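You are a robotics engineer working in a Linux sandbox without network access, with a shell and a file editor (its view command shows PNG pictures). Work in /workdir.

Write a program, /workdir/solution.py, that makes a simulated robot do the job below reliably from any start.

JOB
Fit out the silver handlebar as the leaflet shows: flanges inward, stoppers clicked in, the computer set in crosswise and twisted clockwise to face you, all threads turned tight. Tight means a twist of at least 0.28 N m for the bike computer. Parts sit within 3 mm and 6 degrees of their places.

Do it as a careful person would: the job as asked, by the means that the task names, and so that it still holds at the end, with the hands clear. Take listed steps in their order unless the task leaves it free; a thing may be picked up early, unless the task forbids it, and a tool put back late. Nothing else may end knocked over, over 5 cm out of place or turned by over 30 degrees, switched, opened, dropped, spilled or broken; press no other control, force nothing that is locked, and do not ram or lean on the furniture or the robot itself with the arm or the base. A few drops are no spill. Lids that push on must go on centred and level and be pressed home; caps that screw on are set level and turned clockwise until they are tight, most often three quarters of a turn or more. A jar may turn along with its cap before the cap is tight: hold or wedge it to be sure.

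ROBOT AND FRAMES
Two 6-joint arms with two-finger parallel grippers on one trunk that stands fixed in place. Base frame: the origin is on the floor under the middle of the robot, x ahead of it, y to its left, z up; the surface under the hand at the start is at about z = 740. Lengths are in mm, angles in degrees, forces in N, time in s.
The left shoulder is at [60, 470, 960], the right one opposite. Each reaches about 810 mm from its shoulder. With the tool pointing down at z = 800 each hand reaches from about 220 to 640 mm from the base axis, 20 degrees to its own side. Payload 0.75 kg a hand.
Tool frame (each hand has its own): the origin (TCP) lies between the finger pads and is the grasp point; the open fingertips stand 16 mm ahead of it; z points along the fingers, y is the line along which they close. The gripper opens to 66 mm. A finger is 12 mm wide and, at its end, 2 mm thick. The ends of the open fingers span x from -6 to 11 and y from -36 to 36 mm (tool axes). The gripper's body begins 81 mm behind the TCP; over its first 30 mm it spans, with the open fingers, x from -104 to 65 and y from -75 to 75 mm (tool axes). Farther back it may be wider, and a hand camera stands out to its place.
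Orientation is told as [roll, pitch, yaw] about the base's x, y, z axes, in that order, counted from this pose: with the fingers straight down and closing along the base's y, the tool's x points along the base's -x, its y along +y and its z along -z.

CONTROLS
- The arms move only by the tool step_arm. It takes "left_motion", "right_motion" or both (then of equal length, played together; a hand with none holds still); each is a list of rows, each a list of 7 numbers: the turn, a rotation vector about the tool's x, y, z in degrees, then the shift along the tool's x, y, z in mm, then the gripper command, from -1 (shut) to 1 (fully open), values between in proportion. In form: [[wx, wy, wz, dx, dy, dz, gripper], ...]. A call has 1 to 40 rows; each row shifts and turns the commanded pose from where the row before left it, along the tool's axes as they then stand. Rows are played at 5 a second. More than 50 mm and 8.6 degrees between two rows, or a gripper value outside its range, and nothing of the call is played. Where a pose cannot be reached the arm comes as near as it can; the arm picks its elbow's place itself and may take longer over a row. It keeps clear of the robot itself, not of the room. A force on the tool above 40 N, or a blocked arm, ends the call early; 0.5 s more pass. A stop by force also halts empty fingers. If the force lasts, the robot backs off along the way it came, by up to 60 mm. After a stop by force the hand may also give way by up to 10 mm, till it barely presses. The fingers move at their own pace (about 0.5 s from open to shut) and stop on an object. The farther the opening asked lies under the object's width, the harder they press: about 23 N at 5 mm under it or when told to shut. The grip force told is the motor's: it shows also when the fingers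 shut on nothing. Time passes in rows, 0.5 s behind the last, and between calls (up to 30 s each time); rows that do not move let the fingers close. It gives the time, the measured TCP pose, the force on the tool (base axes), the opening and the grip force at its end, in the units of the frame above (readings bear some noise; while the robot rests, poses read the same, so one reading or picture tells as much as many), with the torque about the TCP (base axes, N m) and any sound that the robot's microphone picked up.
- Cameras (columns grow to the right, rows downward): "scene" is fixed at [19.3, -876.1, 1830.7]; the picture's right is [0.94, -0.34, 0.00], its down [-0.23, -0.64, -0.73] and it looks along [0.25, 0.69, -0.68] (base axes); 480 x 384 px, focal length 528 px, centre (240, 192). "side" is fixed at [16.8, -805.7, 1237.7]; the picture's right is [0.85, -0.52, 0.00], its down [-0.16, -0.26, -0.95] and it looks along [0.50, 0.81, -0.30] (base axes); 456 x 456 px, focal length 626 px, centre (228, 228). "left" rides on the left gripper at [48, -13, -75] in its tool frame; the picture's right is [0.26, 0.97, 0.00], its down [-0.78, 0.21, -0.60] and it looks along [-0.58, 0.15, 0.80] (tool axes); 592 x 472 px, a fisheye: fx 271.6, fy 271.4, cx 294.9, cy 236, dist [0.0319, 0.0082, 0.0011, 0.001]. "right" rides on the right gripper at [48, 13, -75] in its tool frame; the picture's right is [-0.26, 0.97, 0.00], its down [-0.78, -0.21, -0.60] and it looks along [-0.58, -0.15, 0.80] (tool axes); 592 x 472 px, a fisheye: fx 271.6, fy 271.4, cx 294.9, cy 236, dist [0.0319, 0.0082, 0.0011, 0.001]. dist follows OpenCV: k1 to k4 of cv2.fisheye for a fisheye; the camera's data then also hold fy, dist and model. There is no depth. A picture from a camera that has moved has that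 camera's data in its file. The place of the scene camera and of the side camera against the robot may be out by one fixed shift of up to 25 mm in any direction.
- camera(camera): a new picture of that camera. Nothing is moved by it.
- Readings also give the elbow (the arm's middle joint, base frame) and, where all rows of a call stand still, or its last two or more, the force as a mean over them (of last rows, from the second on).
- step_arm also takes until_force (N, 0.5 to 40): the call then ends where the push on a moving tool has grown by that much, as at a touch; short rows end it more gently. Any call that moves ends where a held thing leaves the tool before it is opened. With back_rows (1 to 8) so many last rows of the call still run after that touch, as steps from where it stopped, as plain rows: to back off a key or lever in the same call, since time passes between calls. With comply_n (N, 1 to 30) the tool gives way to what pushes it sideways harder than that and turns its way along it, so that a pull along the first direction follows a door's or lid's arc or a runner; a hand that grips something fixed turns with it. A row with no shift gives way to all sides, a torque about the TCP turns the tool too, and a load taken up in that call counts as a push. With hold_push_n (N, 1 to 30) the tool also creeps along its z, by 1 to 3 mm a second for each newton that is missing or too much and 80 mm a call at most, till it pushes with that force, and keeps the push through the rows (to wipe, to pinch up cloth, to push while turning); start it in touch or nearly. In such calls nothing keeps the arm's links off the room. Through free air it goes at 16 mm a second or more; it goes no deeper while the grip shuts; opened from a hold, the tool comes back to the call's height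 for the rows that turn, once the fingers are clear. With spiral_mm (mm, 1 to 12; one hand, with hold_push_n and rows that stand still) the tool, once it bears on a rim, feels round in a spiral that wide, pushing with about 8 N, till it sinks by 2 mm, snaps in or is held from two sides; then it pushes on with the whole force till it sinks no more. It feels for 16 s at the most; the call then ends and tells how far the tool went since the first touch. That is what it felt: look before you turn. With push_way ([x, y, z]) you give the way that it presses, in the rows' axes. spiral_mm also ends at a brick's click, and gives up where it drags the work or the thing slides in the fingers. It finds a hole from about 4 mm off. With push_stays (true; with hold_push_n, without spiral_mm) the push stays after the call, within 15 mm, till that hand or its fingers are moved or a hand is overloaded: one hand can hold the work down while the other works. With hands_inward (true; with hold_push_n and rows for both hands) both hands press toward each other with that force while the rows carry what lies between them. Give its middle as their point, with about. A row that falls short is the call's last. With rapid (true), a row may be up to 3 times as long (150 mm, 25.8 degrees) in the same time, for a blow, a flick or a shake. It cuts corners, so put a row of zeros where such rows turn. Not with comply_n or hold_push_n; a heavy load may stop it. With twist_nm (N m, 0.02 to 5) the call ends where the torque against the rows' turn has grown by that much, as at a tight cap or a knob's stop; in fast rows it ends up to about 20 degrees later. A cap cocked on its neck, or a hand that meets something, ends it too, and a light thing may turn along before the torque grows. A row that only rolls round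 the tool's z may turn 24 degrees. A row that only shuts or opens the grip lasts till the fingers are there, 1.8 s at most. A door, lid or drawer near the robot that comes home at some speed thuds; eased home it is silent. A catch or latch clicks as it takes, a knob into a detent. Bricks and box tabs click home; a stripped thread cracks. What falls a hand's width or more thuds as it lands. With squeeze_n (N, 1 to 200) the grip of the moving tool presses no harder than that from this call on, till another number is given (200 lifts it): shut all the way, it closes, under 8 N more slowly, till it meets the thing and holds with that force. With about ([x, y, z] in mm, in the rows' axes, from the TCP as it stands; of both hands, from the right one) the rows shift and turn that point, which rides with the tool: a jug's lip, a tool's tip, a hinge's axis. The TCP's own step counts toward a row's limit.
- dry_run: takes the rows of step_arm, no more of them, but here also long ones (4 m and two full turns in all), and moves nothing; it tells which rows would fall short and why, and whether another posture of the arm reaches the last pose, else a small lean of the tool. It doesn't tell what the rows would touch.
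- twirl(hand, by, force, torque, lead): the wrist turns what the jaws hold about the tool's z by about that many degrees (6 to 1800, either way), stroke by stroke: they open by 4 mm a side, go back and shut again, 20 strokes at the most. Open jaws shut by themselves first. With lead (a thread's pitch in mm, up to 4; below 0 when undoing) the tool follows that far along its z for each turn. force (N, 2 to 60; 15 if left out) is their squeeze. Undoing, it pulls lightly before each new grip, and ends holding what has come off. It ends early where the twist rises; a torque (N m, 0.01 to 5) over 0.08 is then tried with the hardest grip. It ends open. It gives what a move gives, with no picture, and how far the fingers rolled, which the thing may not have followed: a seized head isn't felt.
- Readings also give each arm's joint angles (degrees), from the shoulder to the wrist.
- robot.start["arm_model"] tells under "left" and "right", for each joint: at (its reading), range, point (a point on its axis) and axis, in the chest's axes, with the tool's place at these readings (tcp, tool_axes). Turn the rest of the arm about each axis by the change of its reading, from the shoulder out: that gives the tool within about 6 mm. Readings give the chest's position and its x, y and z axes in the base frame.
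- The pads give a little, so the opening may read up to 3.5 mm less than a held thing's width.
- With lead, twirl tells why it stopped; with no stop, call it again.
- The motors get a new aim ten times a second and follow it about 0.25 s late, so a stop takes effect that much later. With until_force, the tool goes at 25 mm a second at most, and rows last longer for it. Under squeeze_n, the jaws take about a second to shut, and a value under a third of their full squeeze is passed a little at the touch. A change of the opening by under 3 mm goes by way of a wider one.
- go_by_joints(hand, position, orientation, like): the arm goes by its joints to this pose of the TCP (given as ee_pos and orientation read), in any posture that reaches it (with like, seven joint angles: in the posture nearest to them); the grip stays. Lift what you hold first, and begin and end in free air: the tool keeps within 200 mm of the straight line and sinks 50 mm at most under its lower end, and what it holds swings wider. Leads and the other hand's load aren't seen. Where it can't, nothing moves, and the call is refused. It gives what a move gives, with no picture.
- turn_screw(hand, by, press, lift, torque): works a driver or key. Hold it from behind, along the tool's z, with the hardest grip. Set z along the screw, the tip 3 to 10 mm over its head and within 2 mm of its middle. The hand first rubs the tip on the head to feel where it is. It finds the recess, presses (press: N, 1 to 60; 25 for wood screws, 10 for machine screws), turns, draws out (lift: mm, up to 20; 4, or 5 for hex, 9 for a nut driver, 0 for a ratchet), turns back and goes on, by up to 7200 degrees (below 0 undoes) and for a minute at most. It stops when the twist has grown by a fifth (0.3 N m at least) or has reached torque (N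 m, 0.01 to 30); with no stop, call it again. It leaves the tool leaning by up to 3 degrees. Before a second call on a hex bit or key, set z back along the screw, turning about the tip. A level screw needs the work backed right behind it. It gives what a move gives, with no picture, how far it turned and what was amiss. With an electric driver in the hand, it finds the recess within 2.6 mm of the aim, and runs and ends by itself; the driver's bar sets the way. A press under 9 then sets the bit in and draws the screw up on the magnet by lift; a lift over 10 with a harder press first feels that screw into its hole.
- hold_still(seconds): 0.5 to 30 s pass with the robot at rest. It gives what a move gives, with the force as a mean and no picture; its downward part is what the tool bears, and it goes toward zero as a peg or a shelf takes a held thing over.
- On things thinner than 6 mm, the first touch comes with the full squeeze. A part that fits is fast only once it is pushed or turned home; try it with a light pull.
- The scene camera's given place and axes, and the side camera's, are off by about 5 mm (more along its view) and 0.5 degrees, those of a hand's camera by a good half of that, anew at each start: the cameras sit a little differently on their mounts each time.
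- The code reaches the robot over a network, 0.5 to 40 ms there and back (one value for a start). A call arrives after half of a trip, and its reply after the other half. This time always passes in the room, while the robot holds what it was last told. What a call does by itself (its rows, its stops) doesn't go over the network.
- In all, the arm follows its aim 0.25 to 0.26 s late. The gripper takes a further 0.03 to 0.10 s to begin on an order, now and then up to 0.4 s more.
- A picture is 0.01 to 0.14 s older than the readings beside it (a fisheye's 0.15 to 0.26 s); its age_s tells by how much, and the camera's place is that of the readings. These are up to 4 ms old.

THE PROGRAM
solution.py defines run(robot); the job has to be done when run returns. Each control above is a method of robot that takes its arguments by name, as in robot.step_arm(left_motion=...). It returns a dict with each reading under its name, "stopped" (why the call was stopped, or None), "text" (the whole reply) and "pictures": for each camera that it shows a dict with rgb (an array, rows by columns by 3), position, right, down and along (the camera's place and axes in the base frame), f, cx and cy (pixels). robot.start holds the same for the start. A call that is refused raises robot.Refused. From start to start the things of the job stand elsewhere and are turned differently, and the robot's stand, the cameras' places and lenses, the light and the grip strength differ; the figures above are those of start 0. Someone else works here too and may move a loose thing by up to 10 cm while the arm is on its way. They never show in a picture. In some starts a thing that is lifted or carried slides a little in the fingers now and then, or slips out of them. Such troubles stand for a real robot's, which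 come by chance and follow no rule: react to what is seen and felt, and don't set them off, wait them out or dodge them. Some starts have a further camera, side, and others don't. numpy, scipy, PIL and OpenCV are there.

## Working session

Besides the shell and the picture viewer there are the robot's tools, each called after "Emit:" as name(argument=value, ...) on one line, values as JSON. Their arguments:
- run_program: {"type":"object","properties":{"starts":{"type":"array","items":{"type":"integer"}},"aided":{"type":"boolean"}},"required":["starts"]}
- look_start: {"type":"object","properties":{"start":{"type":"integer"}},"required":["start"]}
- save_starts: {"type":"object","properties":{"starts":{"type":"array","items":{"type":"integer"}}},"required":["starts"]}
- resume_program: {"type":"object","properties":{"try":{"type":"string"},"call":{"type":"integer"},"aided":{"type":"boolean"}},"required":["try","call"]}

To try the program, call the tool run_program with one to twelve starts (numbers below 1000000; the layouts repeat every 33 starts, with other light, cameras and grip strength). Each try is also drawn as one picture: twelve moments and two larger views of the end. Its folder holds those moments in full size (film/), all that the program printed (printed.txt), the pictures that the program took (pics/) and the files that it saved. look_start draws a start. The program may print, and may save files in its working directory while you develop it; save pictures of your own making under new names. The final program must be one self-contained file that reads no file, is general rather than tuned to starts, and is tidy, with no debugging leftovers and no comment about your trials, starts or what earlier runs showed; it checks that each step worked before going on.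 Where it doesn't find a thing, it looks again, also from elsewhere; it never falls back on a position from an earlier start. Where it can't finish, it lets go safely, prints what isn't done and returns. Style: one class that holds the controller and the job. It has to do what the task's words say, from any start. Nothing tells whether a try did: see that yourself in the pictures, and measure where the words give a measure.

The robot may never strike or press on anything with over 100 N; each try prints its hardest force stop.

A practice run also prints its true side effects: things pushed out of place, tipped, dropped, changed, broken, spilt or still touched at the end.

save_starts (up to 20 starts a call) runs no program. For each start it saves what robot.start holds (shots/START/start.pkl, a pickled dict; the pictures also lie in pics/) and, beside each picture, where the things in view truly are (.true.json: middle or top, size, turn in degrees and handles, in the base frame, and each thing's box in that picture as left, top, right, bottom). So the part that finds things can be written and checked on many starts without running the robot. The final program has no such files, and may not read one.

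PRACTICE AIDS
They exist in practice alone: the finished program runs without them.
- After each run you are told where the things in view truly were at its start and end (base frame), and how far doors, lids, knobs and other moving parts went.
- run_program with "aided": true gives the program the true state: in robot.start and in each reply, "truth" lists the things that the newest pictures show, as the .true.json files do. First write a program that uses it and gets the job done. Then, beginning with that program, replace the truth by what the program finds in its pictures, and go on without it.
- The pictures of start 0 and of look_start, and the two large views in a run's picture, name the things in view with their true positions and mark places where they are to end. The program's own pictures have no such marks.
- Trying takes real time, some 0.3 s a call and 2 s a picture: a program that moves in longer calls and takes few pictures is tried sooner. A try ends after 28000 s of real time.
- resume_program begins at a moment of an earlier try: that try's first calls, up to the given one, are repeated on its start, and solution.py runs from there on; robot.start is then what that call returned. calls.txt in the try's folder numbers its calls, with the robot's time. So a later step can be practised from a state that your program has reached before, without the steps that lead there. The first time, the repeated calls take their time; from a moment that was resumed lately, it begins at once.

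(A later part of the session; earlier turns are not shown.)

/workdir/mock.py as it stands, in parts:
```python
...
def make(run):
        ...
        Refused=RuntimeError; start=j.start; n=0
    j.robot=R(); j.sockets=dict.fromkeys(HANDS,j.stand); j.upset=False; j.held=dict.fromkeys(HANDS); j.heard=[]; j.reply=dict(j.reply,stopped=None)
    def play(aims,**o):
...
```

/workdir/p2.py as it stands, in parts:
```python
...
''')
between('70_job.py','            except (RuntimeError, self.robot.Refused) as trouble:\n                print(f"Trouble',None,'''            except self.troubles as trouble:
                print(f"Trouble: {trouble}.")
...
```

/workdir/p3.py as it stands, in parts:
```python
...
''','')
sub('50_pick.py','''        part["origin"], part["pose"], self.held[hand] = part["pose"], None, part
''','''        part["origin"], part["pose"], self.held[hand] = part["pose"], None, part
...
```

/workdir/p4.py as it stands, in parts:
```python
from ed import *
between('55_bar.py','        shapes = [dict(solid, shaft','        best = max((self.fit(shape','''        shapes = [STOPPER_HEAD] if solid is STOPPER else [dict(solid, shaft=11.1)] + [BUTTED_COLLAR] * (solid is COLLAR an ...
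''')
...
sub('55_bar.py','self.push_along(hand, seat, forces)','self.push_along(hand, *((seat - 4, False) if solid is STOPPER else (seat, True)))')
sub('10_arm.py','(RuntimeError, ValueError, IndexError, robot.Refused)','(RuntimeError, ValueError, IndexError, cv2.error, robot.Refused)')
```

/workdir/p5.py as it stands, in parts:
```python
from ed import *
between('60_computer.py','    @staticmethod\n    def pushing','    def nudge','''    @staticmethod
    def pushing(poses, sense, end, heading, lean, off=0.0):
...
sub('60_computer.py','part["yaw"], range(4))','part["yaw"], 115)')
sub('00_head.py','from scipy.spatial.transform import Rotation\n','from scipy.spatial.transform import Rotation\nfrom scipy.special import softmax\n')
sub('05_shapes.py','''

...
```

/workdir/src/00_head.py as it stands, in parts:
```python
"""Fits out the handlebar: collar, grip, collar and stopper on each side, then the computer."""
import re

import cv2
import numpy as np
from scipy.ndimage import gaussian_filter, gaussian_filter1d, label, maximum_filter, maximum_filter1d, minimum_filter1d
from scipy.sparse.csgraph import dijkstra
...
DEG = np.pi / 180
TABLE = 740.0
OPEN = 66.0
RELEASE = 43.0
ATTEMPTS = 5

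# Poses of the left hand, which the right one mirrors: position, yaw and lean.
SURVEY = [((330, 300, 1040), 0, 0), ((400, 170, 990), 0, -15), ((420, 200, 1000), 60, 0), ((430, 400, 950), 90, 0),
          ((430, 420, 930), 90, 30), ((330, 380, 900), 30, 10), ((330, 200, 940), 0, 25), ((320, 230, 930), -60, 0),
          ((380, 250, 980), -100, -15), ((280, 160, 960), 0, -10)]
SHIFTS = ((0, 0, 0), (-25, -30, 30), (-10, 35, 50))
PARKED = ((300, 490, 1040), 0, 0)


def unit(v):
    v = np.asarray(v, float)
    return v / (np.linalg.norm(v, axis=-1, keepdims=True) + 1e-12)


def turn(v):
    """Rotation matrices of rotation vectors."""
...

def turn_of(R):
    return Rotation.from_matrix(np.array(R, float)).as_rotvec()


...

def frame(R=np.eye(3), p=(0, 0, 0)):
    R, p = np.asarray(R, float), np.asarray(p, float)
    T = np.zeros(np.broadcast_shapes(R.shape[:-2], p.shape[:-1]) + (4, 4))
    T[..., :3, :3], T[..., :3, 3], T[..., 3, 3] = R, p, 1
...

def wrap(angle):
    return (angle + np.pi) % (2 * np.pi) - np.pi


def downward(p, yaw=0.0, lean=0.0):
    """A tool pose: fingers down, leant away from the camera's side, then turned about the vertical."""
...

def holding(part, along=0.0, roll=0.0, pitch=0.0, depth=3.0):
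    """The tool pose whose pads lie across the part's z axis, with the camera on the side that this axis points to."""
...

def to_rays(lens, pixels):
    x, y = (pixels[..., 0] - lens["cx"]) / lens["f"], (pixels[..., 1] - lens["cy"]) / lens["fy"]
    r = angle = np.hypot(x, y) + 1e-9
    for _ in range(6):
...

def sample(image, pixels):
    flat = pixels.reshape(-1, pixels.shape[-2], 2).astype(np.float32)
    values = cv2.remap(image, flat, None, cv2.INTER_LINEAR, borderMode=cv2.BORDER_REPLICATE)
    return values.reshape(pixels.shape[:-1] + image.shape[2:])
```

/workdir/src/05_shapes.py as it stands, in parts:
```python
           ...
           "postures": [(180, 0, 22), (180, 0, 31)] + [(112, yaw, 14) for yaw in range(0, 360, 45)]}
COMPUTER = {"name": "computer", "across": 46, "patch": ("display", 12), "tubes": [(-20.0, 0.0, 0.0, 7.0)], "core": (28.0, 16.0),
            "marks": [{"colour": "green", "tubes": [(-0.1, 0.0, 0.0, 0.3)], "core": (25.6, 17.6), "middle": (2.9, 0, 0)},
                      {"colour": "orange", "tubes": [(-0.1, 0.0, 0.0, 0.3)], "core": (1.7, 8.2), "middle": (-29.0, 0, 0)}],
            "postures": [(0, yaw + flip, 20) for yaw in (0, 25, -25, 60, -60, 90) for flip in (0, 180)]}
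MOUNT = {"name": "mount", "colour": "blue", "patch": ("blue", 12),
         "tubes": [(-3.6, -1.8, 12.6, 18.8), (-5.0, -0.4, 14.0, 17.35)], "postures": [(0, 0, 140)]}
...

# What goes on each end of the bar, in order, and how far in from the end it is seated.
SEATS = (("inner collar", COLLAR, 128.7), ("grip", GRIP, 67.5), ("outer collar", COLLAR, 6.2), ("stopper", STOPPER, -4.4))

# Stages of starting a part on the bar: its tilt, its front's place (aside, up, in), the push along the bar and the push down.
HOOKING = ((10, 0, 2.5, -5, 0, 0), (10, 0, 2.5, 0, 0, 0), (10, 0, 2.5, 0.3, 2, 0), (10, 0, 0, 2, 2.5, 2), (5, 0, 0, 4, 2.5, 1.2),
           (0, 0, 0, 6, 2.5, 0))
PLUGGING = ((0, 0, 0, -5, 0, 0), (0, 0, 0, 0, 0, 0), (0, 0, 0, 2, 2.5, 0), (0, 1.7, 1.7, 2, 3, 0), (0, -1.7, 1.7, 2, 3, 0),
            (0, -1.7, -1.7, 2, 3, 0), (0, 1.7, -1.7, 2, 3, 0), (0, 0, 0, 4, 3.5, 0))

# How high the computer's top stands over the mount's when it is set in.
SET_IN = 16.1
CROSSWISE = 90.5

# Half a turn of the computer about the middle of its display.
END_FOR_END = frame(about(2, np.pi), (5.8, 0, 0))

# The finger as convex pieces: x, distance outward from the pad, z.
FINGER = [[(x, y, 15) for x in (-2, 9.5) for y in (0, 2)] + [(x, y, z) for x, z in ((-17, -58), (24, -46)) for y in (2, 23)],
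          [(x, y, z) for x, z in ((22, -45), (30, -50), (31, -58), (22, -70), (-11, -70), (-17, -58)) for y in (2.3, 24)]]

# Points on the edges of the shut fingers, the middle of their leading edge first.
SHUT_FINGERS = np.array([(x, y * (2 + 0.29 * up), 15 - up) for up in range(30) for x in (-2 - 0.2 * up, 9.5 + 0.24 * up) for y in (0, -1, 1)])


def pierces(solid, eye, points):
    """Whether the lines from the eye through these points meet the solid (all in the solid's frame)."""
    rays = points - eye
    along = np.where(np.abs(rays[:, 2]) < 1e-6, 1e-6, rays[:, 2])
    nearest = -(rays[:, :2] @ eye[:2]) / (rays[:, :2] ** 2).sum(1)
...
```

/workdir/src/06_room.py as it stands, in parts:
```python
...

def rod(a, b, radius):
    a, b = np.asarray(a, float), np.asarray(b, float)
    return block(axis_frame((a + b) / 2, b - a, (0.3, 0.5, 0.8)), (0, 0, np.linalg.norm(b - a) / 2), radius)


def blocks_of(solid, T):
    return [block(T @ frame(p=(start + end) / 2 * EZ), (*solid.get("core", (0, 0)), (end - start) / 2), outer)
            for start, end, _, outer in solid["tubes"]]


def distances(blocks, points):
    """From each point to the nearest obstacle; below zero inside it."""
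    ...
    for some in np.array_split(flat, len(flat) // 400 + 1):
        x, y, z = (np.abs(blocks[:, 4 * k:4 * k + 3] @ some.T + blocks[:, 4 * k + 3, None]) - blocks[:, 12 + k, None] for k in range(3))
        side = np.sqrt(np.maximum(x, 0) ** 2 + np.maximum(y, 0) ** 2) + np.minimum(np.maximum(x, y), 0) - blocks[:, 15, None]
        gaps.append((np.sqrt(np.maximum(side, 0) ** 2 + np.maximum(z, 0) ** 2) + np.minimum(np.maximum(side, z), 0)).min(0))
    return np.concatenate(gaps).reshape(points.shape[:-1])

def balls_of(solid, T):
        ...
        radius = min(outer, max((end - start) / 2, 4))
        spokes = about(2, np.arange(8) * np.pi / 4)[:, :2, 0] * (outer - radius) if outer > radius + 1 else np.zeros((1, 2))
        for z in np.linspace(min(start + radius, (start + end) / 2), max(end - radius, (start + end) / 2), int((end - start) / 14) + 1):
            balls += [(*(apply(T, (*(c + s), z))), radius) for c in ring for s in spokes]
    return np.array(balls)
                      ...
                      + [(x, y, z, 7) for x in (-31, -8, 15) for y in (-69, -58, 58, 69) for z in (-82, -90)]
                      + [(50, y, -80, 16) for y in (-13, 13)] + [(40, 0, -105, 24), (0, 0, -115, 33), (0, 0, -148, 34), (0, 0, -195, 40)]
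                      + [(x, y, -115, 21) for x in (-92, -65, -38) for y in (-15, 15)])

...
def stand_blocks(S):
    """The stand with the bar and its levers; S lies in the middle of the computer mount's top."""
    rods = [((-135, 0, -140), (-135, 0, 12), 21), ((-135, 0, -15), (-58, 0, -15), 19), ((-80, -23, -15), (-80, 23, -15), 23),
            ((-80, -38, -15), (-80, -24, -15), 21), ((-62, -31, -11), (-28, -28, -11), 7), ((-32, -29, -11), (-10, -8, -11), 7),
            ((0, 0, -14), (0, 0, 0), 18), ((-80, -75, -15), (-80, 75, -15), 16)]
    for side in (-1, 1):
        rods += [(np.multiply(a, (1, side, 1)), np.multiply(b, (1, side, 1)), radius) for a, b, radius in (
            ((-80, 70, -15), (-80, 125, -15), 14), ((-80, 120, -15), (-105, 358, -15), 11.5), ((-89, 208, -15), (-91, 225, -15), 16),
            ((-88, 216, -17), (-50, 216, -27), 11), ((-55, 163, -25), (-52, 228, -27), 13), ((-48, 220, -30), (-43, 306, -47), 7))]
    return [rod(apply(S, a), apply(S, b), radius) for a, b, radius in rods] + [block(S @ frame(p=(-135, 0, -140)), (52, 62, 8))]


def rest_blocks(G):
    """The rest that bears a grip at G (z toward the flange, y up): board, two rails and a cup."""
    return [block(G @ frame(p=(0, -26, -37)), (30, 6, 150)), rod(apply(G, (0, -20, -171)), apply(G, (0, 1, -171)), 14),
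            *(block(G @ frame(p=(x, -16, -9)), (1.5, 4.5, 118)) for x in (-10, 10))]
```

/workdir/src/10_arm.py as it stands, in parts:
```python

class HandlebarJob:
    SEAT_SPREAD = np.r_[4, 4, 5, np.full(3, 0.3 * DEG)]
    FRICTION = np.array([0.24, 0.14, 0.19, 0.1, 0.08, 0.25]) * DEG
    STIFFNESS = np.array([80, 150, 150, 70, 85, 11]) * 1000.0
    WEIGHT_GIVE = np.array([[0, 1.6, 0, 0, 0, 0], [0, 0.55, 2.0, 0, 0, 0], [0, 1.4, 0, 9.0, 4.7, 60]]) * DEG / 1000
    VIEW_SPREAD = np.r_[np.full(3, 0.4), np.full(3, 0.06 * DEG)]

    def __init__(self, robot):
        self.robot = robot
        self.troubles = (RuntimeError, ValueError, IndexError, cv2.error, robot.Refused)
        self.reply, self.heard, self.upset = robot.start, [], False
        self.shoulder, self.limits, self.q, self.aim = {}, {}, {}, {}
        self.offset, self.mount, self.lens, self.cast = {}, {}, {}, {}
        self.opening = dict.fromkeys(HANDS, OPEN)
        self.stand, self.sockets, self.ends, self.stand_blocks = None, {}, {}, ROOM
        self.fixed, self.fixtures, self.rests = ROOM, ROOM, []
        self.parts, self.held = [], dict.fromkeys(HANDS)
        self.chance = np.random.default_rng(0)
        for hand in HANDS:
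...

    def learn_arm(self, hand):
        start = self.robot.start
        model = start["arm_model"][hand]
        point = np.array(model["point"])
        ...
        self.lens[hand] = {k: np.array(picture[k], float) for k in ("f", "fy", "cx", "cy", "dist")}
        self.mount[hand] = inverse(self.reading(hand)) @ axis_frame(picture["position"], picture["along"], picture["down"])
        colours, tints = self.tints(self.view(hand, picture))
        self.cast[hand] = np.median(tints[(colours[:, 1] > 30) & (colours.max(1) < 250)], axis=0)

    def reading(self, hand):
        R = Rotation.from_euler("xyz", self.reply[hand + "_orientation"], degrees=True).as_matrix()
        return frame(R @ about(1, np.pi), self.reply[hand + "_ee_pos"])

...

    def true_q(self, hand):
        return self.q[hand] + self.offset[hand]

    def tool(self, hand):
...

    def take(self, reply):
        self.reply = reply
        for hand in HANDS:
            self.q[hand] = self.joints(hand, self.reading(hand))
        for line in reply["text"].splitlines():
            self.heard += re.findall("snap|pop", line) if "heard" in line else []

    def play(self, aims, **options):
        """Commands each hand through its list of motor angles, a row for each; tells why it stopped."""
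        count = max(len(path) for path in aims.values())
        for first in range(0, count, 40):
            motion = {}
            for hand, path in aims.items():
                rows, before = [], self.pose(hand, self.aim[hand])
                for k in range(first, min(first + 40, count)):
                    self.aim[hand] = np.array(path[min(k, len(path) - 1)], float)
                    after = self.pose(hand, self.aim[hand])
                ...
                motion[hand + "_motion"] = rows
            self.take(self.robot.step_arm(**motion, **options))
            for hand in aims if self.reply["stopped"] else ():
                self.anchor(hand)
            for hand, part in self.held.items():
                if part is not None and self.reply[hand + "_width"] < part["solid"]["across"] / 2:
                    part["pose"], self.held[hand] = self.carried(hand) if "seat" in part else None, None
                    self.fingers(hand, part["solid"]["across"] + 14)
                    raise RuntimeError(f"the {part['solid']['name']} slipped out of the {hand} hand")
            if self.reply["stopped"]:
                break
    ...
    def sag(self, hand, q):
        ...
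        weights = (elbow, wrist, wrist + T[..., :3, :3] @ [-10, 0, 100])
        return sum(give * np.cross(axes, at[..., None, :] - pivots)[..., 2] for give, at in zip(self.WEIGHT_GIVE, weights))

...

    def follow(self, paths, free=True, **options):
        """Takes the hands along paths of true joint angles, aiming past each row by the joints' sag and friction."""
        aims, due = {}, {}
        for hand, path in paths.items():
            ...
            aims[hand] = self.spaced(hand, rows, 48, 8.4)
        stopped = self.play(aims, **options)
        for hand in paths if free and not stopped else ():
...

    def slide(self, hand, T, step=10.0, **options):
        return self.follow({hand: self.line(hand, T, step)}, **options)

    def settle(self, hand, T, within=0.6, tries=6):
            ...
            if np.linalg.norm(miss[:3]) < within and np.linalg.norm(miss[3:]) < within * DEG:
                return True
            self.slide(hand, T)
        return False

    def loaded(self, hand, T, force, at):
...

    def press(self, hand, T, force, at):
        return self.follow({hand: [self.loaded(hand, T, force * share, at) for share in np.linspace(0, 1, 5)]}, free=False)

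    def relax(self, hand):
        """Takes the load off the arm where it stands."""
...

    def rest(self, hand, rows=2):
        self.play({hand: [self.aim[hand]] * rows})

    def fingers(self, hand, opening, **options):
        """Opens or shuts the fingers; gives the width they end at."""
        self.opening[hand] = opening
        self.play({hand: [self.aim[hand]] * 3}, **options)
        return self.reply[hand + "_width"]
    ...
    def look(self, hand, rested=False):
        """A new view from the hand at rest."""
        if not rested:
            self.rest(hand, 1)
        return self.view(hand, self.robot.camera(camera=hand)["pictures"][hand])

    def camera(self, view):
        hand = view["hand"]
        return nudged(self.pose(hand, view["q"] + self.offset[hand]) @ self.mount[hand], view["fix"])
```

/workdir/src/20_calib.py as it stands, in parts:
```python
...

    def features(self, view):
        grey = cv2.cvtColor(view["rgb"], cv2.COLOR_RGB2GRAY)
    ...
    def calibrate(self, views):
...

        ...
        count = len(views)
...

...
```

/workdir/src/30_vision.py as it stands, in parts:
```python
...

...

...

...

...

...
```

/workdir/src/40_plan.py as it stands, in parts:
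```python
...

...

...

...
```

```bash
cd /workdir && cat > /tmp/e.py <<'E'
from ed import *
import re
# ---- head
sub('00_head.py','''"""Fits out the handlebar: collar, grip, collar and stopper on each side, then the computer."""
''','''"""Fits out the handlebar: collar, grip, collar and stopper on each side, then the computer.

The arms are calibrated from their own cameras' overlapping pictures, things are measured by laying their outlines
on these pictures, and each step is checked by sight, sound or torque. Poses are 4 x 4 matrices, in mm.
"""
''')
sub('00_head.py','''TABLE = 740.0
OPEN = 66.0
RELEASE = 43.0
ATTEMPTS = 5
''','''TABLE = 740.0
ATTEMPTS = 5

# Openings of the fingers: all the way, and enough to pass round a part on the bar.
OPEN = 66.0
RELEASE = 43.0
''')
sub('00_head.py','''SHIFTS = ((0, 0, 0), (-25, -30, 30), (-10, 35, 50))
PARKED = ((300, 490, 1040), 0, 0)
''','''PARKED = ((300, 490, 1040), 0, 0)

# A repeated survey is shifted by these, to see the table from elsewhere.
SHIFTS = ((0, 0, 0), (-25, -30, 30), (-10, 35, 50))

# How far from an outline its edges are sought, round by round, for a close guess and for a rough one.
CLOSE = (4, 2.5, 1.5, 1, 0.7)
ROUGH = (8, 6) + CLOSE
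''')
sub('00_head.py','''def turn_of(R):
''','''def turn_of(R):
    """Rotation vectors of rotation matrices."""
''')
sub('00_head.py','''def frame(R=np.eye(3), p=(0, 0, 0)):
''','''def frame(R=np.eye(3), p=(0, 0, 0)):
    """Poses made of rotations and positions."""
''')
sub('00_head.py','''def wrap(angle):
    return (angle + np.pi) % (2 * np.pi) - np.pi


''','')
sub('00_head.py','''def holding(part, along''','''def mirrored(hand, position, yaw, lean):
    """A downward pose that is given for the left hand, as this hand takes it."""
    return downward(np.multiply(position, (1, SIDE[hand], 1)), -SIDE[hand] * yaw, lean)


def drawn_back(T, distance):
    """The tool pose that lies so far back from T along the fingers."""
    return T @ frame(p=-distance * EZ)


def drawn_up(T, distance):
    """The tool pose that lies so far from T, midway between straight up and back along the fingers."""
    return shifted(T, distance * unit(EZ - T[:3, 2]))


def holding(part, along''')
sub('00_head.py','''def to_rays(lens, pixels):
''','''def to_rays(lens, pixels):
    """Directions, in the frame of a fisheye camera, in which these pixels look."""
''')
sub('00_head.py','''def sample(image, pixels):
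''','''def sample(image, pixels):
    """The image's values at these pixels, interpolated."""
''')
sub('00_head.py','''    return values.reshape(pixels.shape[:-1] + image.shape[2:])
''','''    return values.reshape(pixels.shape[:-1] + image.shape[2:])

''')
# ---- shapes
between('05_shapes.py','COMPUTER = {','            "postures": [(0, yaw + flip','''COMPUTER = {"name": "computer", "across": 46, "patch": ("display", 12),
            "tubes": [(-20.0, 0.0, 0.0, 7.0)], "core": (28.0, 16.0),
            "marks": [{"colour": colour, "tubes": [(-0.1, 0.0, 0.0, 0.3)], "core": core, "middle": (x, 0, 0)}
                      for colour, core, x in (("green", (25.6, 17.6), 2.9), ("orange", (1.7, 8.2), -29.0))],
''')
between('05_shapes.py','# What goes on each end','# Half a turn','''# What goes on each end of the bar, in order, and how far in from the end it is seated.
SEATS = (("inner collar", COLLAR, 128.7), ("grip", GRIP, 67.5), ("outer collar", COLLAR, 6.2),
         ("stopper", STOPPER, -4.4))

# Stages of starting a part on the bar: its tilt, its front's place (aside, up, in), the push in and the push down.
HOOKING = ((10, 0, 2.5, -5, 0, 0), (10, 0, 2.5, 0, 0, 0), (10, 0, 2.5, 0.3, 2, 0), (10, 0, 0, 2, 2.5, 2),
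           (5, 0, 0, 4, 2.5, 1.2), (0, 0, 0, 6, 2.5, 0))
PLUGGING = ((0, 0, 0, -5, 0, 0), (0, 0, 0, 0, 0, 0), (0, 0, 0, 2, 2.5, 0), (0, 1.7, 1.7, 2, 3, 0),
            (0, -1.7, 1.7, 2, 3, 0), (0, -1.7, -1.7, 2, 3, 0), (0, 1.7, -1.7, 2, 3, 0), (0, 0, 0, 4, 3.5, 0))

# When the computer is set in: how high its top stands over the mount's, and its yaw.
SET_IN = 16.1
CROSSWISE = 90.5

''')
between('05_shapes.py','FINGER = [[','def pierces','''FINGER = [[(x, y, 15) for x in (-2, 9.5) for y in (0, 2)]
          + [(x, y, z) for x, z in ((-17, -58), (24, -46)) for y in (2, 23)],
          [(x, y, z) for x, z in ((22, -45), (30, -50), (31, -58), (22, -70), (-11, -70), (-17, -58))
           for y in (2.3, 24)]]

# Points on the edges of the shut fingers, the middle of their leading edge first.
SHUT_FINGERS = np.array([(x, y * (2 + 0.29 * up), 15 - up) for up in range(30)
                         for x in (-2 - 0.2 * up, 9.5 + 0.24 * up) for y in (0, -1, 1)])


''')
# ---- room
sub('06_room.py','''def rod(a, b, radius):
''','''def rod(a, b, radius):
    """A round obstacle from a to b."""
''')
sub('06_room.py','''def blocks_of(solid, T):
''','''def blocks_of(solid, T):
    """The obstacles that a solid at T makes."""
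''')
between('06_room.py','        x, y, z = (np.abs(blocks','    return np.concatenate(gaps)','''        x, y, z = (np.abs(blocks[:, 4 * k:4 * k + 3] @ some.T + blocks[:, 4 * k + 3, None]) - blocks[:, 12 + k, None]
                   for k in range(3))
        gaps.append(from_corner(from_corner(x, y) - blocks[:, 15, None], z).min(0))
''')
sub('06_room.py','''def distances(blocks, points):''','''def from_corner(a, b):
    """The signed distance from the corner in which a and b are both below zero."""
    return np.sqrt(np.maximum(a, 0) ** 2 + np.maximum(b, 0) ** 2) + np.minimum(np.maximum(a, b), 0)


def distances(blocks, points):''')
between('06_room.py','        spokes = ','            balls += ','''        spokes = about(2, np.arange(8) * np.pi / 4)[:, :2, 0] * (outer - radius) if outer > radius + 1 else [(0, 0)]
        middle = (start + end) / 2
        for z in np.linspace(min(start + radius, middle), max(end - radius, middle), int((end - start) / 14) + 1):
''')
sub('06_room.py',''' + [(40, 0, -105, 24), (0, 0, -115, 33)''','''
                      + [(40, 0, -105, 24), (0, 0, -115, 33)''')
between('06_room.py','    rods = [((-135','def rest_blocks','''    rods = [((-135, 0, -140), (-135, 0, 12), 21), ((-135, 0, -15), (-58, 0, -15), 19),
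            ((-80, -23, -15), (-80, 23, -15), 23), ((-80, -38, -15), (-80, -24, -15), 21),
            ((-62, -31, -11), (-28, -28, -11), 7), ((-32, -29, -11), (-10, -8, -11), 7),
            ((0, 0, -14), (0, 0, 0), 18), ((-80, -75, -15), (-80, 75, -15), 16)]
    left = [((-80, 70, -15), (-80, 125, -15), 14), ((-80, 120, -15), (-105, 358, -15), 11.5),
            ((-89, 208, -15), (-91, 225, -15), 16), ((-88, 216, -17), (-50, 216, -27), 11),
            ((-55, 163, -25), (-52, 228, -27), 13), ((-48, 220, -30), (-43, 306, -47), 7)]
    for side in (-1, 1):
        rods += [(np.multiply(a, (1, side, 1)), np.multiply(b, (1, side, 1)), radius) for a, b, radius in left]
    foot = block(S @ frame(p=(-135, 0, -140)), (52, 62, 8))
    return [rod(apply(S, a), apply(S, b), radius) for a, b, radius in rods] + [foot]


''')
sub('06_room.py','''    return [block(G @ frame(p=(0, -26, -37)), (30, 6, 150)), rod(''','''    return [block(G @ frame(p=(0, -26, -37)), (30, 6, 150)),
            rod(''')
# ---- arm
between('10_arm.py','class HandlebarJob','    def __init__','''class HandlebarJob:
    """The controller of both arms, and the job.

    A part is a dict: its solid and its pose, and while they apply its pose in the hand and the seat it is put on.
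    A view is a dict too: a hand camera's picture with the state of the arm, and what was worked out from it.
    """

    # The soft joints: the aim's lead that friction takes, N mm per radian, and the give under three weights.
    FRICTION = np.array([0.24, 0.14, 0.19, 0.1, 0.08, 0.25]) * DEG
    STIFFNESS = np.array([80, 150, 150, 70, 85, 11]) * 1000.0
    WEIGHT_GIVE = np.array([[0, 1.6, 0, 0, 0, 0], [0, 0.55, 2.0, 0, 0, 0], [0, 1.4, 0, 9.0, 4.7, 60]]) * DEG / 1000

    # How far out the joints' zeros, a camera's place on its hand and the pose of a single view are likely to be.
    ZERO_SPREAD = np.array([1, 0.6, 0.6, 2.5, 2.5, 2.5]) * DEG
    EYE_SPREAD = np.r_[4, 4, 5, np.full(3, 0.3 * DEG)]
    VIEW_SPREAD = np.r_[np.full(3, 0.4), np.full(3, 0.06 * DEG)]

''')
sub('10_arm.py','self.reply, self.heard, self.upset = robot.start, [], False','self.reply, self.clicked, self.upset = robot.start, False, False')
sub('10_arm.py','''    def learn_arm(self, hand):
''','''    def learn_arm(self, hand):
        """Takes the arm's measures and limits, and its camera's place, lens and colour cast, from the start."""
''')
sub('10_arm.py','''        self.mount[hand] = inverse(self.reading(hand)) @ axis_frame(picture["position"], picture["along"], picture["down"])
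''','''        camera = axis_frame(picture["position"], picture["along"], picture["down"])
        self.mount[hand] = inverse(self.reading(hand)) @ camera
''')
sub('10_arm.py','''    def reading(self, hand):
''','''    def reading(self, hand):
        """The tool's pose as the motors tell it."""
''')
sub('10_arm.py','''    def true_q(self, hand):
''','''    def true_q(self, hand):
        """The joints' angles, cleared of their zero errors."""
''')
between('10_arm.py','    def take(self, reply)','    def play','''    def take(self, reply):
        """Keeps the readings of a reply, and listens for a stopper's click."""
        self.reply = reply
        for hand in HANDS:
            self.q[hand] = self.joints(hand, self.reading(hand))
        self.clicked |= any("heard" in line and "snap" in line for line in reply["text"].splitlines())

    def check_loads(self):
        """Raises if a held part has left the fingers."""
        for hand, part in self.held.items():
            if part is not None and self.reply[hand + "_width"] < part["solid"]["across"] / 2:
                part["pose"], self.held[hand] = self.carried(hand) if "seat" in part else None, None
                self.fingers(hand, part["solid"]["across"] + 14)
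                raise RuntimeError(f"the {part['solid']['name']} slipped out of the {hand} hand")

''')
between('10_arm.py','''            for hand, part in self.held.items():
                if part is not None and self.reply[hand + "_width"] < part["solid"]["across"] / 2:
                    part''','            if self.reply["stopped"]:','''            self.check_loads()
''')
sub('10_arm.py','''        return sum(give * np.cross(axes, at[..., None, :] - pivots)[..., 2] for give, at in zip(self.WEIGHT_GIVE, weights))''',
'''        levers = (np.cross(axes, at[..., None, :] - pivots)[..., 2] for at in weights)
        return sum(give * lever for give, lever in zip(self.WEIGHT_GIVE, levers))''')
sub('10_arm.py','''    def slide(self, hand, T, step=10.0, **options):
        return self.follow({hand: self.line(hand, T, step)}, **options)
''','''    def slide(self, hand, T, step=10.0, free=True):
        """Moves the tool straight to T; tells why it stopped."""
        return self.follow({hand: self.line(hand, T, step)}, free)
''')
sub('10_arm.py','''    def follow(self, paths, free=True, **options):
        """Takes the hands along paths of true joint angles, aiming past each row by the joints' sag and friction."""
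''','''    def follow(self, paths, free=True):
        """Takes the hands along paths of true joint angles, aiming past each row by the joints' sag and friction.

        After a move through free air, what the arm has missed its goal by corrects the model of its aim.
        """
''')
sub('10_arm.py','self.play(aims, **options)','self.play(aims)')
sub('10_arm.py','def play(self, aims, **options):','def play(self, aims):')
sub('10_arm.py','self.robot.step_arm(**motion, **options)','self.robot.step_arm(**motion)')
sub('10_arm.py','''                return True
            self.slide(hand, T)
        return False
''','''                break
            self.slide(hand, T)
''')
sub('10_arm.py','''    def press(self, hand, T, force, at):
        return self.follow({hand: [self.loaded(hand, T, force * share, at) for share in np.linspace(0, 1, 5)]}, free=False)
''','''    def press(self, hand, T, force, at):
        """Builds up this force at that point, with the tool held back at T."""
        self.follow({hand: [self.loaded(hand, T, force * share, at) for share in np.linspace(0, 1, 5)]}, free=False)
''')
sub('10_arm.py','''    def rest(self, hand, rows=2):
        self.play({hand: [self.aim[hand]] * rows})

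    def fingers(self, hand, opening, **options):''','''    def fingers(self, hand, opening):''')
sub('10_arm.py','self.play({hand: [self.aim[hand]] * 3}, **options)','self.play({hand: [self.aim[hand]] * 3})')
sub('10_arm.py','''        """A new view from the hand at rest."""
        if not rested:
            self.rest(hand, 1)
''','''        """A new view from the hand, once it has come to rest."""
        if not rested:
            self.play({hand: [self.aim[hand]]})
''')
sub('10_arm.py','''    def camera(self, view):
''','''    def camera(self, view):
        """The calibrated pose of the camera that took this view."""
''')
# ---- calibration
sub('20_calib.py','''    def features(self, view):
''','''    def features(self, view):
        """A picture's features: their rays, their descriptions, and whether they are grey like the table."""
''')
sub('20_calib.py','''        Gives the number of matches that agree with the table's height, and the matched points in the room."""''','''        Gives the number of matches that agree with the table's height, and the matched points in the room.
        """''')
sub('20_calib.py',"the cameras' seats","the cameras' places")
sub('20_calib.py','''        spread = np.r_[np.tile(np.r_[np.array([1, .6, .6, 2.5, 2.5, 2.5]) * DEG, self.SEAT_SPREAD], 2),
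                       np.tile(self.VIEW_SPREAD, count)]''','''        spread = np.r_[np.tile(np.r_[self.ZERO_SPREAD, self.EYE_SPREAD], 2), np.tile(self.VIEW_SPREAD, count)]''')
sub('20_calib.py','seats = dict(self.mount)','given = dict(self.mount)')
sub('20_calib.py','nudged(seats[hand]','nudged(given[hand]')
sub('20_calib.py','''on_table = (found[4] & (np.abs(meet - [470, 0, TABLE]) < [210, 520, 20]).all(1) & (np.abs(errors[:, 0]) < 0.003))''',
'''on_table = found[4] & (np.abs(meet - [470, 0, TABLE]) < [210, 520, 20]).all(1) & (np.abs(errors[:, 0]) < 0.003)''')
# ---- vision
sub('30_vision.py','''    # ------------------------------------------------------------------ fitting outlines''','''
    # ------------------------------------------------------------------ fitting outlines''')
sub('30_vision.py','lens, seat = view["lens"]','lens, eye = view["lens"]')
sub('30_vision.py','rays @ seat[2, :3]','rays @ eye[2, :3]')
sub('30_vision.py','apply(inverse(seat)','apply(inverse(eye)')
sub('30_vision.py','''    def in_sight(self, view, pixels):
''','''    def in_sight(self, view, pixels):
        """One for each of these pixels that shows the room, else zero."""
''')
sub('30_vision.py','''"""The picture scaled so that the table's grey is one in each channel; a clipped channel counts as the brightest."""''',
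'''"""The picture scaled so that the table's grey is one; a clipped channel counts as the brightest."""''')
sub('30_vision.py','''"""For each outline point in sight: its direction, how far off the picture's edge is (mm), pixels per mm, contrast."""''',
'''"""The outline's points in sight: place, direction, mm to the picture's edge, pixels per mm, and contrast."""''')
sub('30_vision.py','''        fall, change = (np.mean([sample(self.evidence(view, colour), probes + k * sideways) for k in (-1, 0, 1)], axis=0)
                        for colour in (solid["colour"], "plain"))''','''        fall, change = (np.mean([sample(image, probes + k * sideways) for k in (-1, 0, 1)], axis=0)
                        for image in (self.evidence(view, solid["colour"]), self.evidence(view, "plain")))''')
sub('30_vision.py','reaches=(6, 4, 2.5, 1.5, 1, 0.7)','reaches=(6,) + CLOSE')
sub('30_vision.py','''in mm and degrees."""''','''in mm and degrees.
        """''')
sub('30_vision.py','''            found = [e for e in (self.edges(shape, T, view, reach) for shape in solid.get("marks", [solid]) for view in views) if e]
''','''            found = [self.edges(shape, T, view, reach) for shape in solid.get("marks", [solid]) for view in views]
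            found = [edges for edges in found if edges]
''')
s=open('src/30_vision.py').read().rstrip('\n')+'\n'; open('src/30_vision.py','w').write(s)
# ---- find
sub('35_find.py','''            hidden = distances(self.stand_blocks, point + unit(way) * np.arange(45, np.linalg.norm(way), 8)[:, None]).min() < 4
''','''            sightline = point + unit(way) * np.arange(45, np.linalg.norm(way), 8)[:, None]
            hidden = distances(self.stand_blocks, sightline).min() < 4
''')
sub('35_find.py','reaches=(8, 6, 4, 2.5, 1.5, 1, 0.7)','reaches=ROUGH')
sub('35_find.py','guess, (8, 6, 4, 2.5, 1.5, 1, 0.7))','guess, ROUGH)')
sub('35_find.py','''"""Finds the computer mount and both ends of the bar."""''','''"""Finds the computer mount and both ends of the bar; tells whether it did."""''')
sub('35_find.py','''"""The leaning leaflet behind the bar as an obstacle, from matched points; without them, as near as it can stand."""''',
'''"""The leaflet behind the bar as an obstacle, from matched points; without them, as near as it can stand."""''')
# ---- plan
sub('40_plan.py','''    def obstacles(self, skip=None):
''','''    def obstacles(self, skip=None):
        """The table first, then all else that is in the way, but for one part."""
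''')
sub('40_plan.py','''"""For sets of joint angles: the room left round the fingertips with their load, and round the rest of the arm."""''',
'''"""For sets of joint angles: the room round the fingertips with their load, and round the rest of the arm."""''')
between('40_plan.py','    def load(self, hand)','    def route','''    def room(self, hand, q, blocks):
        """For sets of joint angles: the least room round the arm, with its fingers and its load as they are now."""
        part = self.held[hand]
        load = None if part is None else balls_of(part["solid"], part["in_hand"])
        return np.minimum(*self.gaps(hand, q, max(self.opening[hand], self.reply[hand + "_width"]), blocks, load))

    def detours(self, hand, start, goal):
        """Joint angles by which a way round might lead: back from both ends, and high between them."""
        ends = self.pose(hand, np.array([start, goal]))
        vias = [shifted(T, by) for T in ends for d in (25, 60, 120, 200)
                for by in (d * EZ, -d * T[:3, 2], d * (EZ - EX) / 1.4, -d * EX)]
        for share in self.chance.uniform(-0.1, 1.1, 60):
            T = self.pose(hand, start + share * (goal - start))
            place = *(T[:2, 3] + self.chance.normal((-30, 0), 50)), self.chance.uniform(880, 1060)
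            vias.append(frame(turn(self.chance.normal(0, 0.15, 3)) @ T[:3, :3], place))
        vias = self.joints(hand, np.array(vias))
        return vias[self.leeway(hand, vias) > 0]

''')
between('40_plan.py','''
        def room(q):''','        def passable','''        nodes, way = np.array([start, goal]), [0, 1]
        ends, ends_room = self.pose(hand, nodes), self.room(hand, nodes, blocks)

''')
between('40_plan.py','            return (room(q) >','            cost = np.linalg.norm((nodes','''            return (self.room(hand, q, blocks) > np.minimum(25, (ends_room - 1.5 + 0.15 * away).min(1))).all()

        if not passable(start, goal):
            vias = self.detours(hand, start, goal)
            nodes = np.vstack([nodes, vias[self.room(hand, vias, blocks) > min(25, ends_room.min())]])
''')
sub('40_plan.py','np.clip(room(path[1:]) / 7','np.clip(self.room(hand, path[1:], blocks) / 7')
sub('40_plan.py','''        room = np.minimum(*self.gaps(hand, q, self.width(hand), self.obstacles(), self.load(hand)))
        merit = np.where(self.leeway(hand, q) > -8, np.minimum(room, 15), -50).sum(1)''','''        merit = np.where(self.leeway(hand, q) > -8, np.minimum(self.room(hand, q, self.obstacles()), 15), -50).sum(1)''')
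between('40_plan.py','''    @staticmethod
    def approach''','    def strain','')
sub('40_plan.py','''are not looked into."""''','''are not looked into.
        """''')
sub('40_plan.py','''                q = self.joints(hand, frame(p=ways[:, None] * np.array([[0], [12], [28], [48], [70]])) @ tools[some, None])
''','''                offsets = ways[:, None] * np.array([[0], [12], [28], [48], [70]])
                q = self.joints(hand, frame(p=offsets) @ tools[some, None])
''')
sub('40_plan.py','''                costs[some[better]], entries[some[better]] = cost[better], np.c_[ways, np.full(len(some), across + slack)][better]
''','''                costs[some[better]] = cost[better]
                entries[some[better]] = np.c_[ways, np.full(len(some), across + slack)][better]
''')
sub('40_plan.py','''"""The best way for this hand to carry a part, held like that, along the bar: its cost and its tool pose at the bar's end."""''',
'''"""The best way to carry a part, held like that, along the bar: its cost and its tool pose at the bar's end."""''')
sub('40_plan.py','''"""Like threading, for the whole way to the seat, and the station reached; a collar may stop short, to be taken anew."""''',
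'''"""Like threading, all the way to the seat; also the station reached, for a collar may stop short of it."""''')
between('40_plan.py','            return [(clasping(flip','        elif solid is COLLAR','''            return [(clasping(flip, lean, along, roll, 6 - 0.4 * abs(roll)),
                     (along / 20) ** 2 + abs(roll) / 2 + max(lean - 40, 0) / 5)
                    for flip in (0, 180) for lean in (-45, -38, -30, -20, 0, 20, 28, 36, 43, 49)
                    for along in (-24, -12, 0, 12, 24) for roll in (0, -10, 10)]
        if solid is GRIP:
            ways = [(along, pitch, depth, ((along - 30) / 28) ** 2 + (pitch / 25) ** 2 + (depth - 3) / 4)
                    for along in (-25, 0, 18, 32) for pitch in (-20, 0, 20, 40) for depth in (3, 7, 10, 12.5)
                    if along < 32 or pitch >= 0]
''')
sub('40_plan.py','''for depth in (3, 7, 10) for along, price in''','''for depth in (3, 7, 10)
                    for along, price in''')
sub('40_plan.py','''            plans.append({"cost": costs.min(), "hand": hand, "grasp": grasps[costs.argmin()], "entry": entries[costs.argmin()]})
''','''            k = costs.argmin()
            plans.append({"cost": costs[k], "hand": hand, "grasp": grasps[k], "entry": entries[k]})
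''')
sub('40_plan.py','''TABLE + 12) for x in range(-300''','''TABLE + 12)
                          for x in range(-300''')
sub('40_plan.py','''"""The best way to move the part to a place from which it can be taken for its use; at worst to the middle of the table."""''',
'''"""The best way to move the part to where it can be taken for its use; at worst to the table's middle."""''')
between('40_plan.py','            carries += [(hand','        if not carries','''            for k in good[np.unique(np.geomspace(1, len(good), 14).astype(int)) - 1] if len(good) else ():
                carries.append((hand, grasps[k], costs[k], entries[k]))
''')
sub('40_plan.py','''        carrying = np.array([cost + self.strain(hand, self.joints(hand, places @ grasp)) for hand, grasp, cost, _ in carries]).min(0)
''','''        carrying = np.min([cost + self.strain(hand, self.joints(hand, places @ grasp))
                           for hand, grasp, cost, _ in carries], axis=0)
''')
sub('40_plan.py','''"entry": entry, "place": places[k]''','''"entry": entry,
                          "place": places[k]''')
# ---- survey
sub('45_survey.py','downward(np.multiply(position, (1, SIDE[hand], 1)), -SIDE[hand] * yaw, lean)) for hand','mirrored(hand, position, yaw, lean)) for hand')
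sub('45_survey.py','''        position, yaw, lean = PARKED
        T = downward(np.multiply(position, (1, SIDE[hand], 1)), -SIDE[hand] * yaw, lean)
''','''        """Takes the hand out of the way, unless it is there."""
        T = mirrored(hand, *PARKED)
''')
sub('45_survey.py','def survey(self, shift=(0, 0, 0))','def survey(self, shift)')
sub('45_survey.py','views, seats = [], dict(self.mount)','views, given = [], dict(self.mount)')
sub('45_survey.py','self.mount = dict(seats)','self.mount = dict(given)')
between('45_survey.py','        """Finds the parts that still lie','        for rest in self.rests','''        """Finds the parts that still lie on the table, and the rests under the grips."""
        x, y = self.stand[:2, 3]
        low, high = (x - 385, y - 540, TABLE + 8), (x + 20, y + 540, TABLE + 42)
        self.parts = [part for part in self.parts if "seat" in part]
        for solid, count in ((GRIP, 2), (COLLAR, 4), (STOPPER, 2), (COMPUTER, 1)):
            count -= sum(part["solid"] is solid for part in self.parts)
            if count:
                self.parts += [{"solid": solid, "pose": T} for T in self.find(solid, views, low, high, count)]
        for part in self.parts:
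            if part["solid"] is GRIP and 26 < part["pose"][2, 3] - TABLE < 40:
                T = axis_frame(part["pose"][:3, 3], part["pose"][:3, 2] * (1, 1, 0), EZ)
                self.rests = [old for old in self.rests if np.linalg.norm(old[:3, 3] - T[:3, 3]) > 150] + [T]
''')
# ---- pick
between('50_pick.py','        for reaches in ((4','            if best[1] > 0.7','''        for reaches in (CLOSE, (10, 7, 5, 3, 2, 1, 0.7)):
            best = better(best, self.fit(solid, part["pose"], views, (6, 6, 3, 2, 2, 10), reaches=reaches))
''')
sub('50_pick.py','tool, (4, 2.5, 1.5, 1, 0.7))','tool, CLOSE)')
sub('50_pick.py','''        costs, exits = self.grasp_costs(hand, part, tools, np.repeat([0, 40, 80, 80, 80], [len(some) for some in places]))
''','''        prices = np.repeat([0, 40, 80, 80, 80], [len(some) for some in places])
        costs, exits = self.grasp_costs(hand, part, tools, prices)
''')
sub('50_pick.py','''        bearable = min(prices.min() for _, prices in uses.values()) + (8 if part["solid"] in (STOPPER, COMPUTER) else 40)
''','''        ideal = min(prices.min() for _, prices in uses.values())
        bearable = ideal + (8 if part["solid"] in (STOPPER, COMPUTER) else 40)
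''')
sub('05_shapes.py','def pierces(','''def better(*fits):
    """Of these fits (pose, share of the outline that is met), the best."""
    return max(fits, key=lambda fit: fit[1])


def pierces(''')
# ---- bar
sub('55_bar.py','''    def on_bar(self, hand, s):
''','''    def on_bar(self, hand, s):
        """The pose on the bar's axis that lies so far in from its end."""
''')
sub('55_bar.py','''"""The pose and share of a part's outline where it is on the bar, about that station and cocked by about play degrees."""''',
'''"""Fits a part's outline on the bar, near that station and cocked by about play degrees at most."""''')
between('55_bar.py','        best = max((self.fit(shape','        self.note(solid, self.on_bar','''        spread = 1.5, 1.5, 5, play, play, 0.1
        best = better(*(self.fit(shape, self.on_bar(hand, near + off), views, spread, self.ends[hand], CLOSE)
                        for shape in shapes for off in (0, -5, -10, -18, 5)))
''')
sub('55_bar.py','''            if seen and self.leeway(hand, self.joints(hand, T)) > 0 and np.abs(difference(T, self.tool(hand))[3:]).max() < 8 * DEG:
''','''            swing = np.abs(difference(T, self.tool(hand))[3:]).max()
            if seen and swing < 8 * DEG and self.leeway(hand, self.joints(hand, T)) > 0:
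''')
sub('55_bar.py','''"""Starts the held part on the bar: a ring is hooked over the bar's upper edge and levelled, a stopper circles into the bore."""''',
'''"""Starts the held part on the bar: a ring is hooked over the end and levelled, a stopper circles in."""''')
sub('55_bar.py','''                path.append(self.loaded(hand, self.offered(hand, lined_up, tilt, place), push * end[:3, 2] - down * EZ, end[:3, 3]))
''','''                T = self.offered(hand, lined_up, tilt, place)
                path.append(self.loaded(hand, T, push * end[:3, 2] - down * EZ, end[:3, 3]))
''')
sub('55_bar.py','''if self.started(hand) or "snap" in self.heard:''','''if self.started(hand) or self.clicked:''')
sub('55_bar.py','''            self.slide(hand, shifted(self.tool(hand), -(self.station(hand, self.carried(hand)) + front + 20) * end[:3, 2]), 5, free=False)
''','''            back = self.station(hand, self.carried(hand)) + front + 20
            self.slide(hand, shifted(self.tool(hand), -back * end[:3, 2]), 5, free=False)
''')
between('55_bar.py','                wiggle = [','                self.tell(hand, "unjam"','''                self.wiggle(hand, T, 7 * axis, at)
''')
sub('55_bar.py','''    def push_along(self''','''    def wiggle(self, hand, T, force, at):
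        """Frees a ring that has jammed on the bar, by swinging it a little about that point while pushing."""
        swings = frame(about(2, np.array([0, 0, 1.2, 2.5, 0, -2.5, -1.2, 0]) * DEG), at) @ frame(p=-at) @ T
        self.follow({hand: [self.loaded(hand, pose, min(k, 1) * force, at) for k, pose in enumerate(swings)]}, free=False)

    def push_along(self'''.replace('''        self.follow({hand: [self.loaded(hand, pose, min(k, 1) * force, at) for k, pose in enumerate(swings)]}, free=False)''','''        path = [self.loaded(hand, pose, min(k, 1) * force, at) for k, pose in enumerate(swings)]
        self.follow({hand: path}, free=False)'''))
sub('55_bar.py','''        def lined_up():
''','''        def lined_up():
            """The part's station and middle, and the tool pose in which it lies true on the bar there."""
''')
sub('55_bar.py','if "snap" in self.heard[-1:]:','if self.clicked:')
sub('55_bar.py','''"""The part of this kind that is laid out for this seat: on this hand's side, and an inner collar by its grip's flange."""
        lying = sorted((part for part in self.parts if "seat" not in part), key=lambda part: -SIDE[hand] * part["pose"][1, 3])
''','''"""The part that is laid out for this seat: on this hand's side, and an inner collar by its grip's flange."""
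        lying = [part for part in self.parts if "seat" not in part]
        lying.sort(key=lambda part: -SIDE[hand] * part["pose"][1, 3])
''')
sub('55_bar.py','''            self.pick(part, self.stage(part, {hand: self.grasps(solid, lambda in_hand: self.mounting(hand, solid, in_hand, seat)[0])}))
            self.heard = []
''','''            grasps = self.grasps(solid, lambda in_hand: self.mounting(hand, solid, in_hand, seat)[0])
            self.pick(part, self.stage(part, {hand: grasps}))
            self.clicked = False
''')
sub('55_bar.py','if "snap" in self.heard[-1:] if solid','if self.clicked if solid')
# ---- computer
sub('60_computer.py','''"""The computer's pose in or over the mount as this hand sees it; at yaw 90 it lies crosswise, at 0 it faces the rider."""
        return self.sockets[hand] @ frame(about(2, np.asarray(yaw) * DEG), np.multiply.outer(SET_IN + np.asarray(height), EZ))
''','''"""The computer's pose in or over the mount as this hand sees it; at yaw 0 it faces the rider."""
        place = np.multiply.outer(SET_IN + np.asarray(height), EZ)
        return self.sockets[hand] @ frame(about(2, np.asarray(yaw) * DEG), place)
''')
sub('60_computer.py','''"""What it costs to set the computer in when it is held like that, and how far the arm has to tip it to reach."""''',
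'''"""What it costs to set the computer in when it is held like that, and how far it is tipped for it."""''')
sub('60_computer.py','''    def sight_socket(self, hand, views):
''','''    def sight_socket(self, hand, views):
        """Measures the mount closely with this hand's camera."""
''')
sub('60_computer.py','''        yaw, views, others = part["yaw"], [], [other for other in self.parts if other is not part]
''','''        yaw, views, others = part["yaw"], [], [other for other in self.parts if other is not part]
        spread = 3, 3, 1, 3, 3, 10
''')
sub('60_computer.py','max(best, self.fit(COMPUTER, self.in_socket(hand, yaw + off), views, (3, 3, 1, 3, 3, 10)), key=lambda fit: fit[1])','better(best, self.fit(COMPUTER, self.in_socket(hand, yaw + off), views, spread))')
sub('60_computer.py','max(best, self.fit(COMPUTER, best[0] @ END_FOR_END, views, (3, 3, 1, 3, 3, 10)), key=lambda fit: fit[1])','better(best, self.fit(COMPUTER, best[0] @ END_FOR_END, views, spread))')
sub('60_computer.py','''            if seen and height < 5 and (np.abs(difference(self.carried(hand), goal)) < (1.3, 1.3, 2, 4 * DEG, 4 * DEG, 1.5 * DEG)).all():
''','''            miss = np.abs(difference(self.carried(hand), goal))
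            if seen and height < 5 and (miss < (1.3, 1.3, 2, 4 * DEG, 4 * DEG, 1.5 * DEG)).all():
''')
sub('60_computer.py','''        plan = self.stage(part, {hand: self.grasps(COMPUTER, lambda in_hand: self.setting(hand, in_hand)[0]) for hand in HANDS})
''','''        uses = {hand: self.grasps(COMPUTER, lambda in_hand: self.setting(hand, in_hand)[0]) for hand in HANDS}
        plan = self.stage(part, uses)
''')
sub('60_computer.py','''                return self.let_go(hand)
''','''                self.let_go(hand)
                return
''')
sub('60_computer.py','''"""The hand and the grasp that turn the computer down to this yaw best, and the highest yaw at which they can take it."""''',
'''"""The best hand and grasp to turn the computer down to this yaw, and the highest yaw they can start from."""''')
sub('60_computer.py','''"""Takes the computer in the mount and turns it clockwise to this yaw or against its stop; tells whether it is tight."""''',
'''"""Turns the computer clockwise in a pinch, to this yaw or against its stop; tells whether it is tight."""''')
sub('60_computer.py','''"""Tool poses whose shut fingertips lie that far off the long side that turns the computer this way, near this end."""''',
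'''"""Tool poses whose shut fingertips lie near this end, so far off the side that turns the computer this way."""''')
sub('60_computer.py','''"""The best push of a fingertip that turns the computer from this pose by that angle, or as far as one push goes.

        The fingers point at most steepest degrees away from the way they push."""''','''"""The best push of a fingertip to turn the computer from this pose by that angle, or as far as one push goes.

        The fingers point at most steepest degrees away from the way they push.
        """''')
sub('60_computer.py','''                        cost = np.maximum.accumulate(np.where(slant < steepest, cost + (slant / 55) ** 2, np.inf)) + shortfall
                        plans.append({"cost": cost.min(), "hand": hand, "how": (sense, end, heading, lean), "by": turns[cost.argmin()]})
''','''                        cost = np.where(slant < steepest, cost + (slant / 55) ** 2, np.inf)
                        cost = np.maximum.accumulate(cost) + shortfall
                        plans.append({"cost": cost.min(), "hand": hand, "how": (sense, end, heading, lean),
                                      "by": turns[cost.argmin()]})
''')
sub('60_computer.py','''            self.follow({hand: [self.loaded(hand, T, push * way - down * EZ, apply(T, 15 * EZ)) for T in tools]}, free=False)
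''','''            path = [self.loaded(hand, T, push * way - down * EZ, apply(T, 15 * EZ)) for T in tools]
            self.follow({hand: path}, free=False)
''')
sub('60_computer.py','''"""Turns the computer on the table if it has the room and the fingers then get at it much better; tells whether it did."""''',
'''"""Turns the computer on the table if the fingers then get at it much better; tells whether it did."""''')
sub('60_computer.py','''                    best = min(best, (plan["cost"] + self.plan_pick(part, uses)["cost"], plan), key=lambda entry: entry[0])
''','''                    cost = plan["cost"] + self.plan_pick(part, uses)["cost"]
                    best = (cost, plan) if cost < best[0] else best
''')
sub('60_computer.py','''"""Turns the computer clockwise in the mount until its yaw is at most this, with a fingertip or, if that is hard, in a pinch."""''',
'''"""Turns the computer clockwise in the mount till its yaw is at most this, by a fingertip or in a pinch."""''')
sub('60_computer.py','''        part = next((part for part in self.parts if part["solid"] is COMPUTER), {"solid": COMPUTER, "seat": "mount", "yaw": CROSSWISE})
''','''        not_on_table = {"solid": COMPUTER, "seat": "mount", "yaw": CROSSWISE}
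        part = next((part for part in self.parts if part["solid"] is COMPUTER), not_on_table)
''')
sub('70_job.py','''        chains = [[(f"the {hand} {name}", self.fit_part, hand, solid, seat) for name, solid, seat in SEATS] for hand in HANDS]
''','''        """Does the job. A step that fails for good ends its own side of the bar, but not the rest."""
        chains = [[(f"the {hand} {name}", self.fit_part, hand, solid, seat) for name, solid, seat in SEATS]
                  for hand in HANDS]
''')
import glob
for f in glob.glob('src/[0-9]*.py'):
    s=open(f).read()
    s=re.sub(r'self\.mount\b','self.eye',s)
    s=re.sub(r'self\.approach\((.*), \[(\d+)\]\)\[0\]',r'drawn_back(\1, \2)',s)
    s=re.sub(r'shifted\(T, (\d+) \* unit\(EZ - T\[:3, 2\]\)\)',r'drawn_up(T, \1)',s)
    s=s.replace('shifted(self.tool(hand), 28 * unit(EZ - self.tool(hand)[:3, 2]))','drawn_up(self.tool(hand), 28)').replace('self.heard','self.clicked').replace('import re\n\n','')
    open(f,'w').write(s)
E
PYTHONPATH=. python3 /tmp/e.py && grep -n "approach\|self.width\|self.load(\|self.rest(\|wrap(\|\bre\.\|if self.settle\|not self.settle" src/[0-9]*.py; for f in src/[0-9]*.py; do awk -v f=$(basename $f) 'length>120 && !/print\("  / {print f":"FNR": "$0}' $f; done
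python3 - <<'E'
s=open('/workdir/util.py').read()
s=s.replace("    else: j.__dict__.update(d)\n","    else:\n        j.__dict__.update(d)\n        if 'mount' in d: j.eye=d['mount']\n")
open('/workdir/util.py','w').write(s)
s=open('/workdir/mock.py').read().replace("j.heard=[];","j.clicked=False;").replace("j.heard.append('snap')","j.clicked=True"); open('/workdir/mock.py','w').write(s)
s=open('/workdir/trace.py').read().replace("        if isinstance(j.heard,list): j.heard.append('snap')\n",""); open('/workdir/trace.py','w').write(s)
E
./build.sh full.py && python3 trace.py /tmp/t1.pkl /tmp/t0.pkl | grep CMP
```

```text
src/10_arm.py:195:        return np.unwrap(np.vstack([self.true_q(hand), self.joints(hand, poses)]), axis=0)[1:]
CMP 422 422 0.0
```

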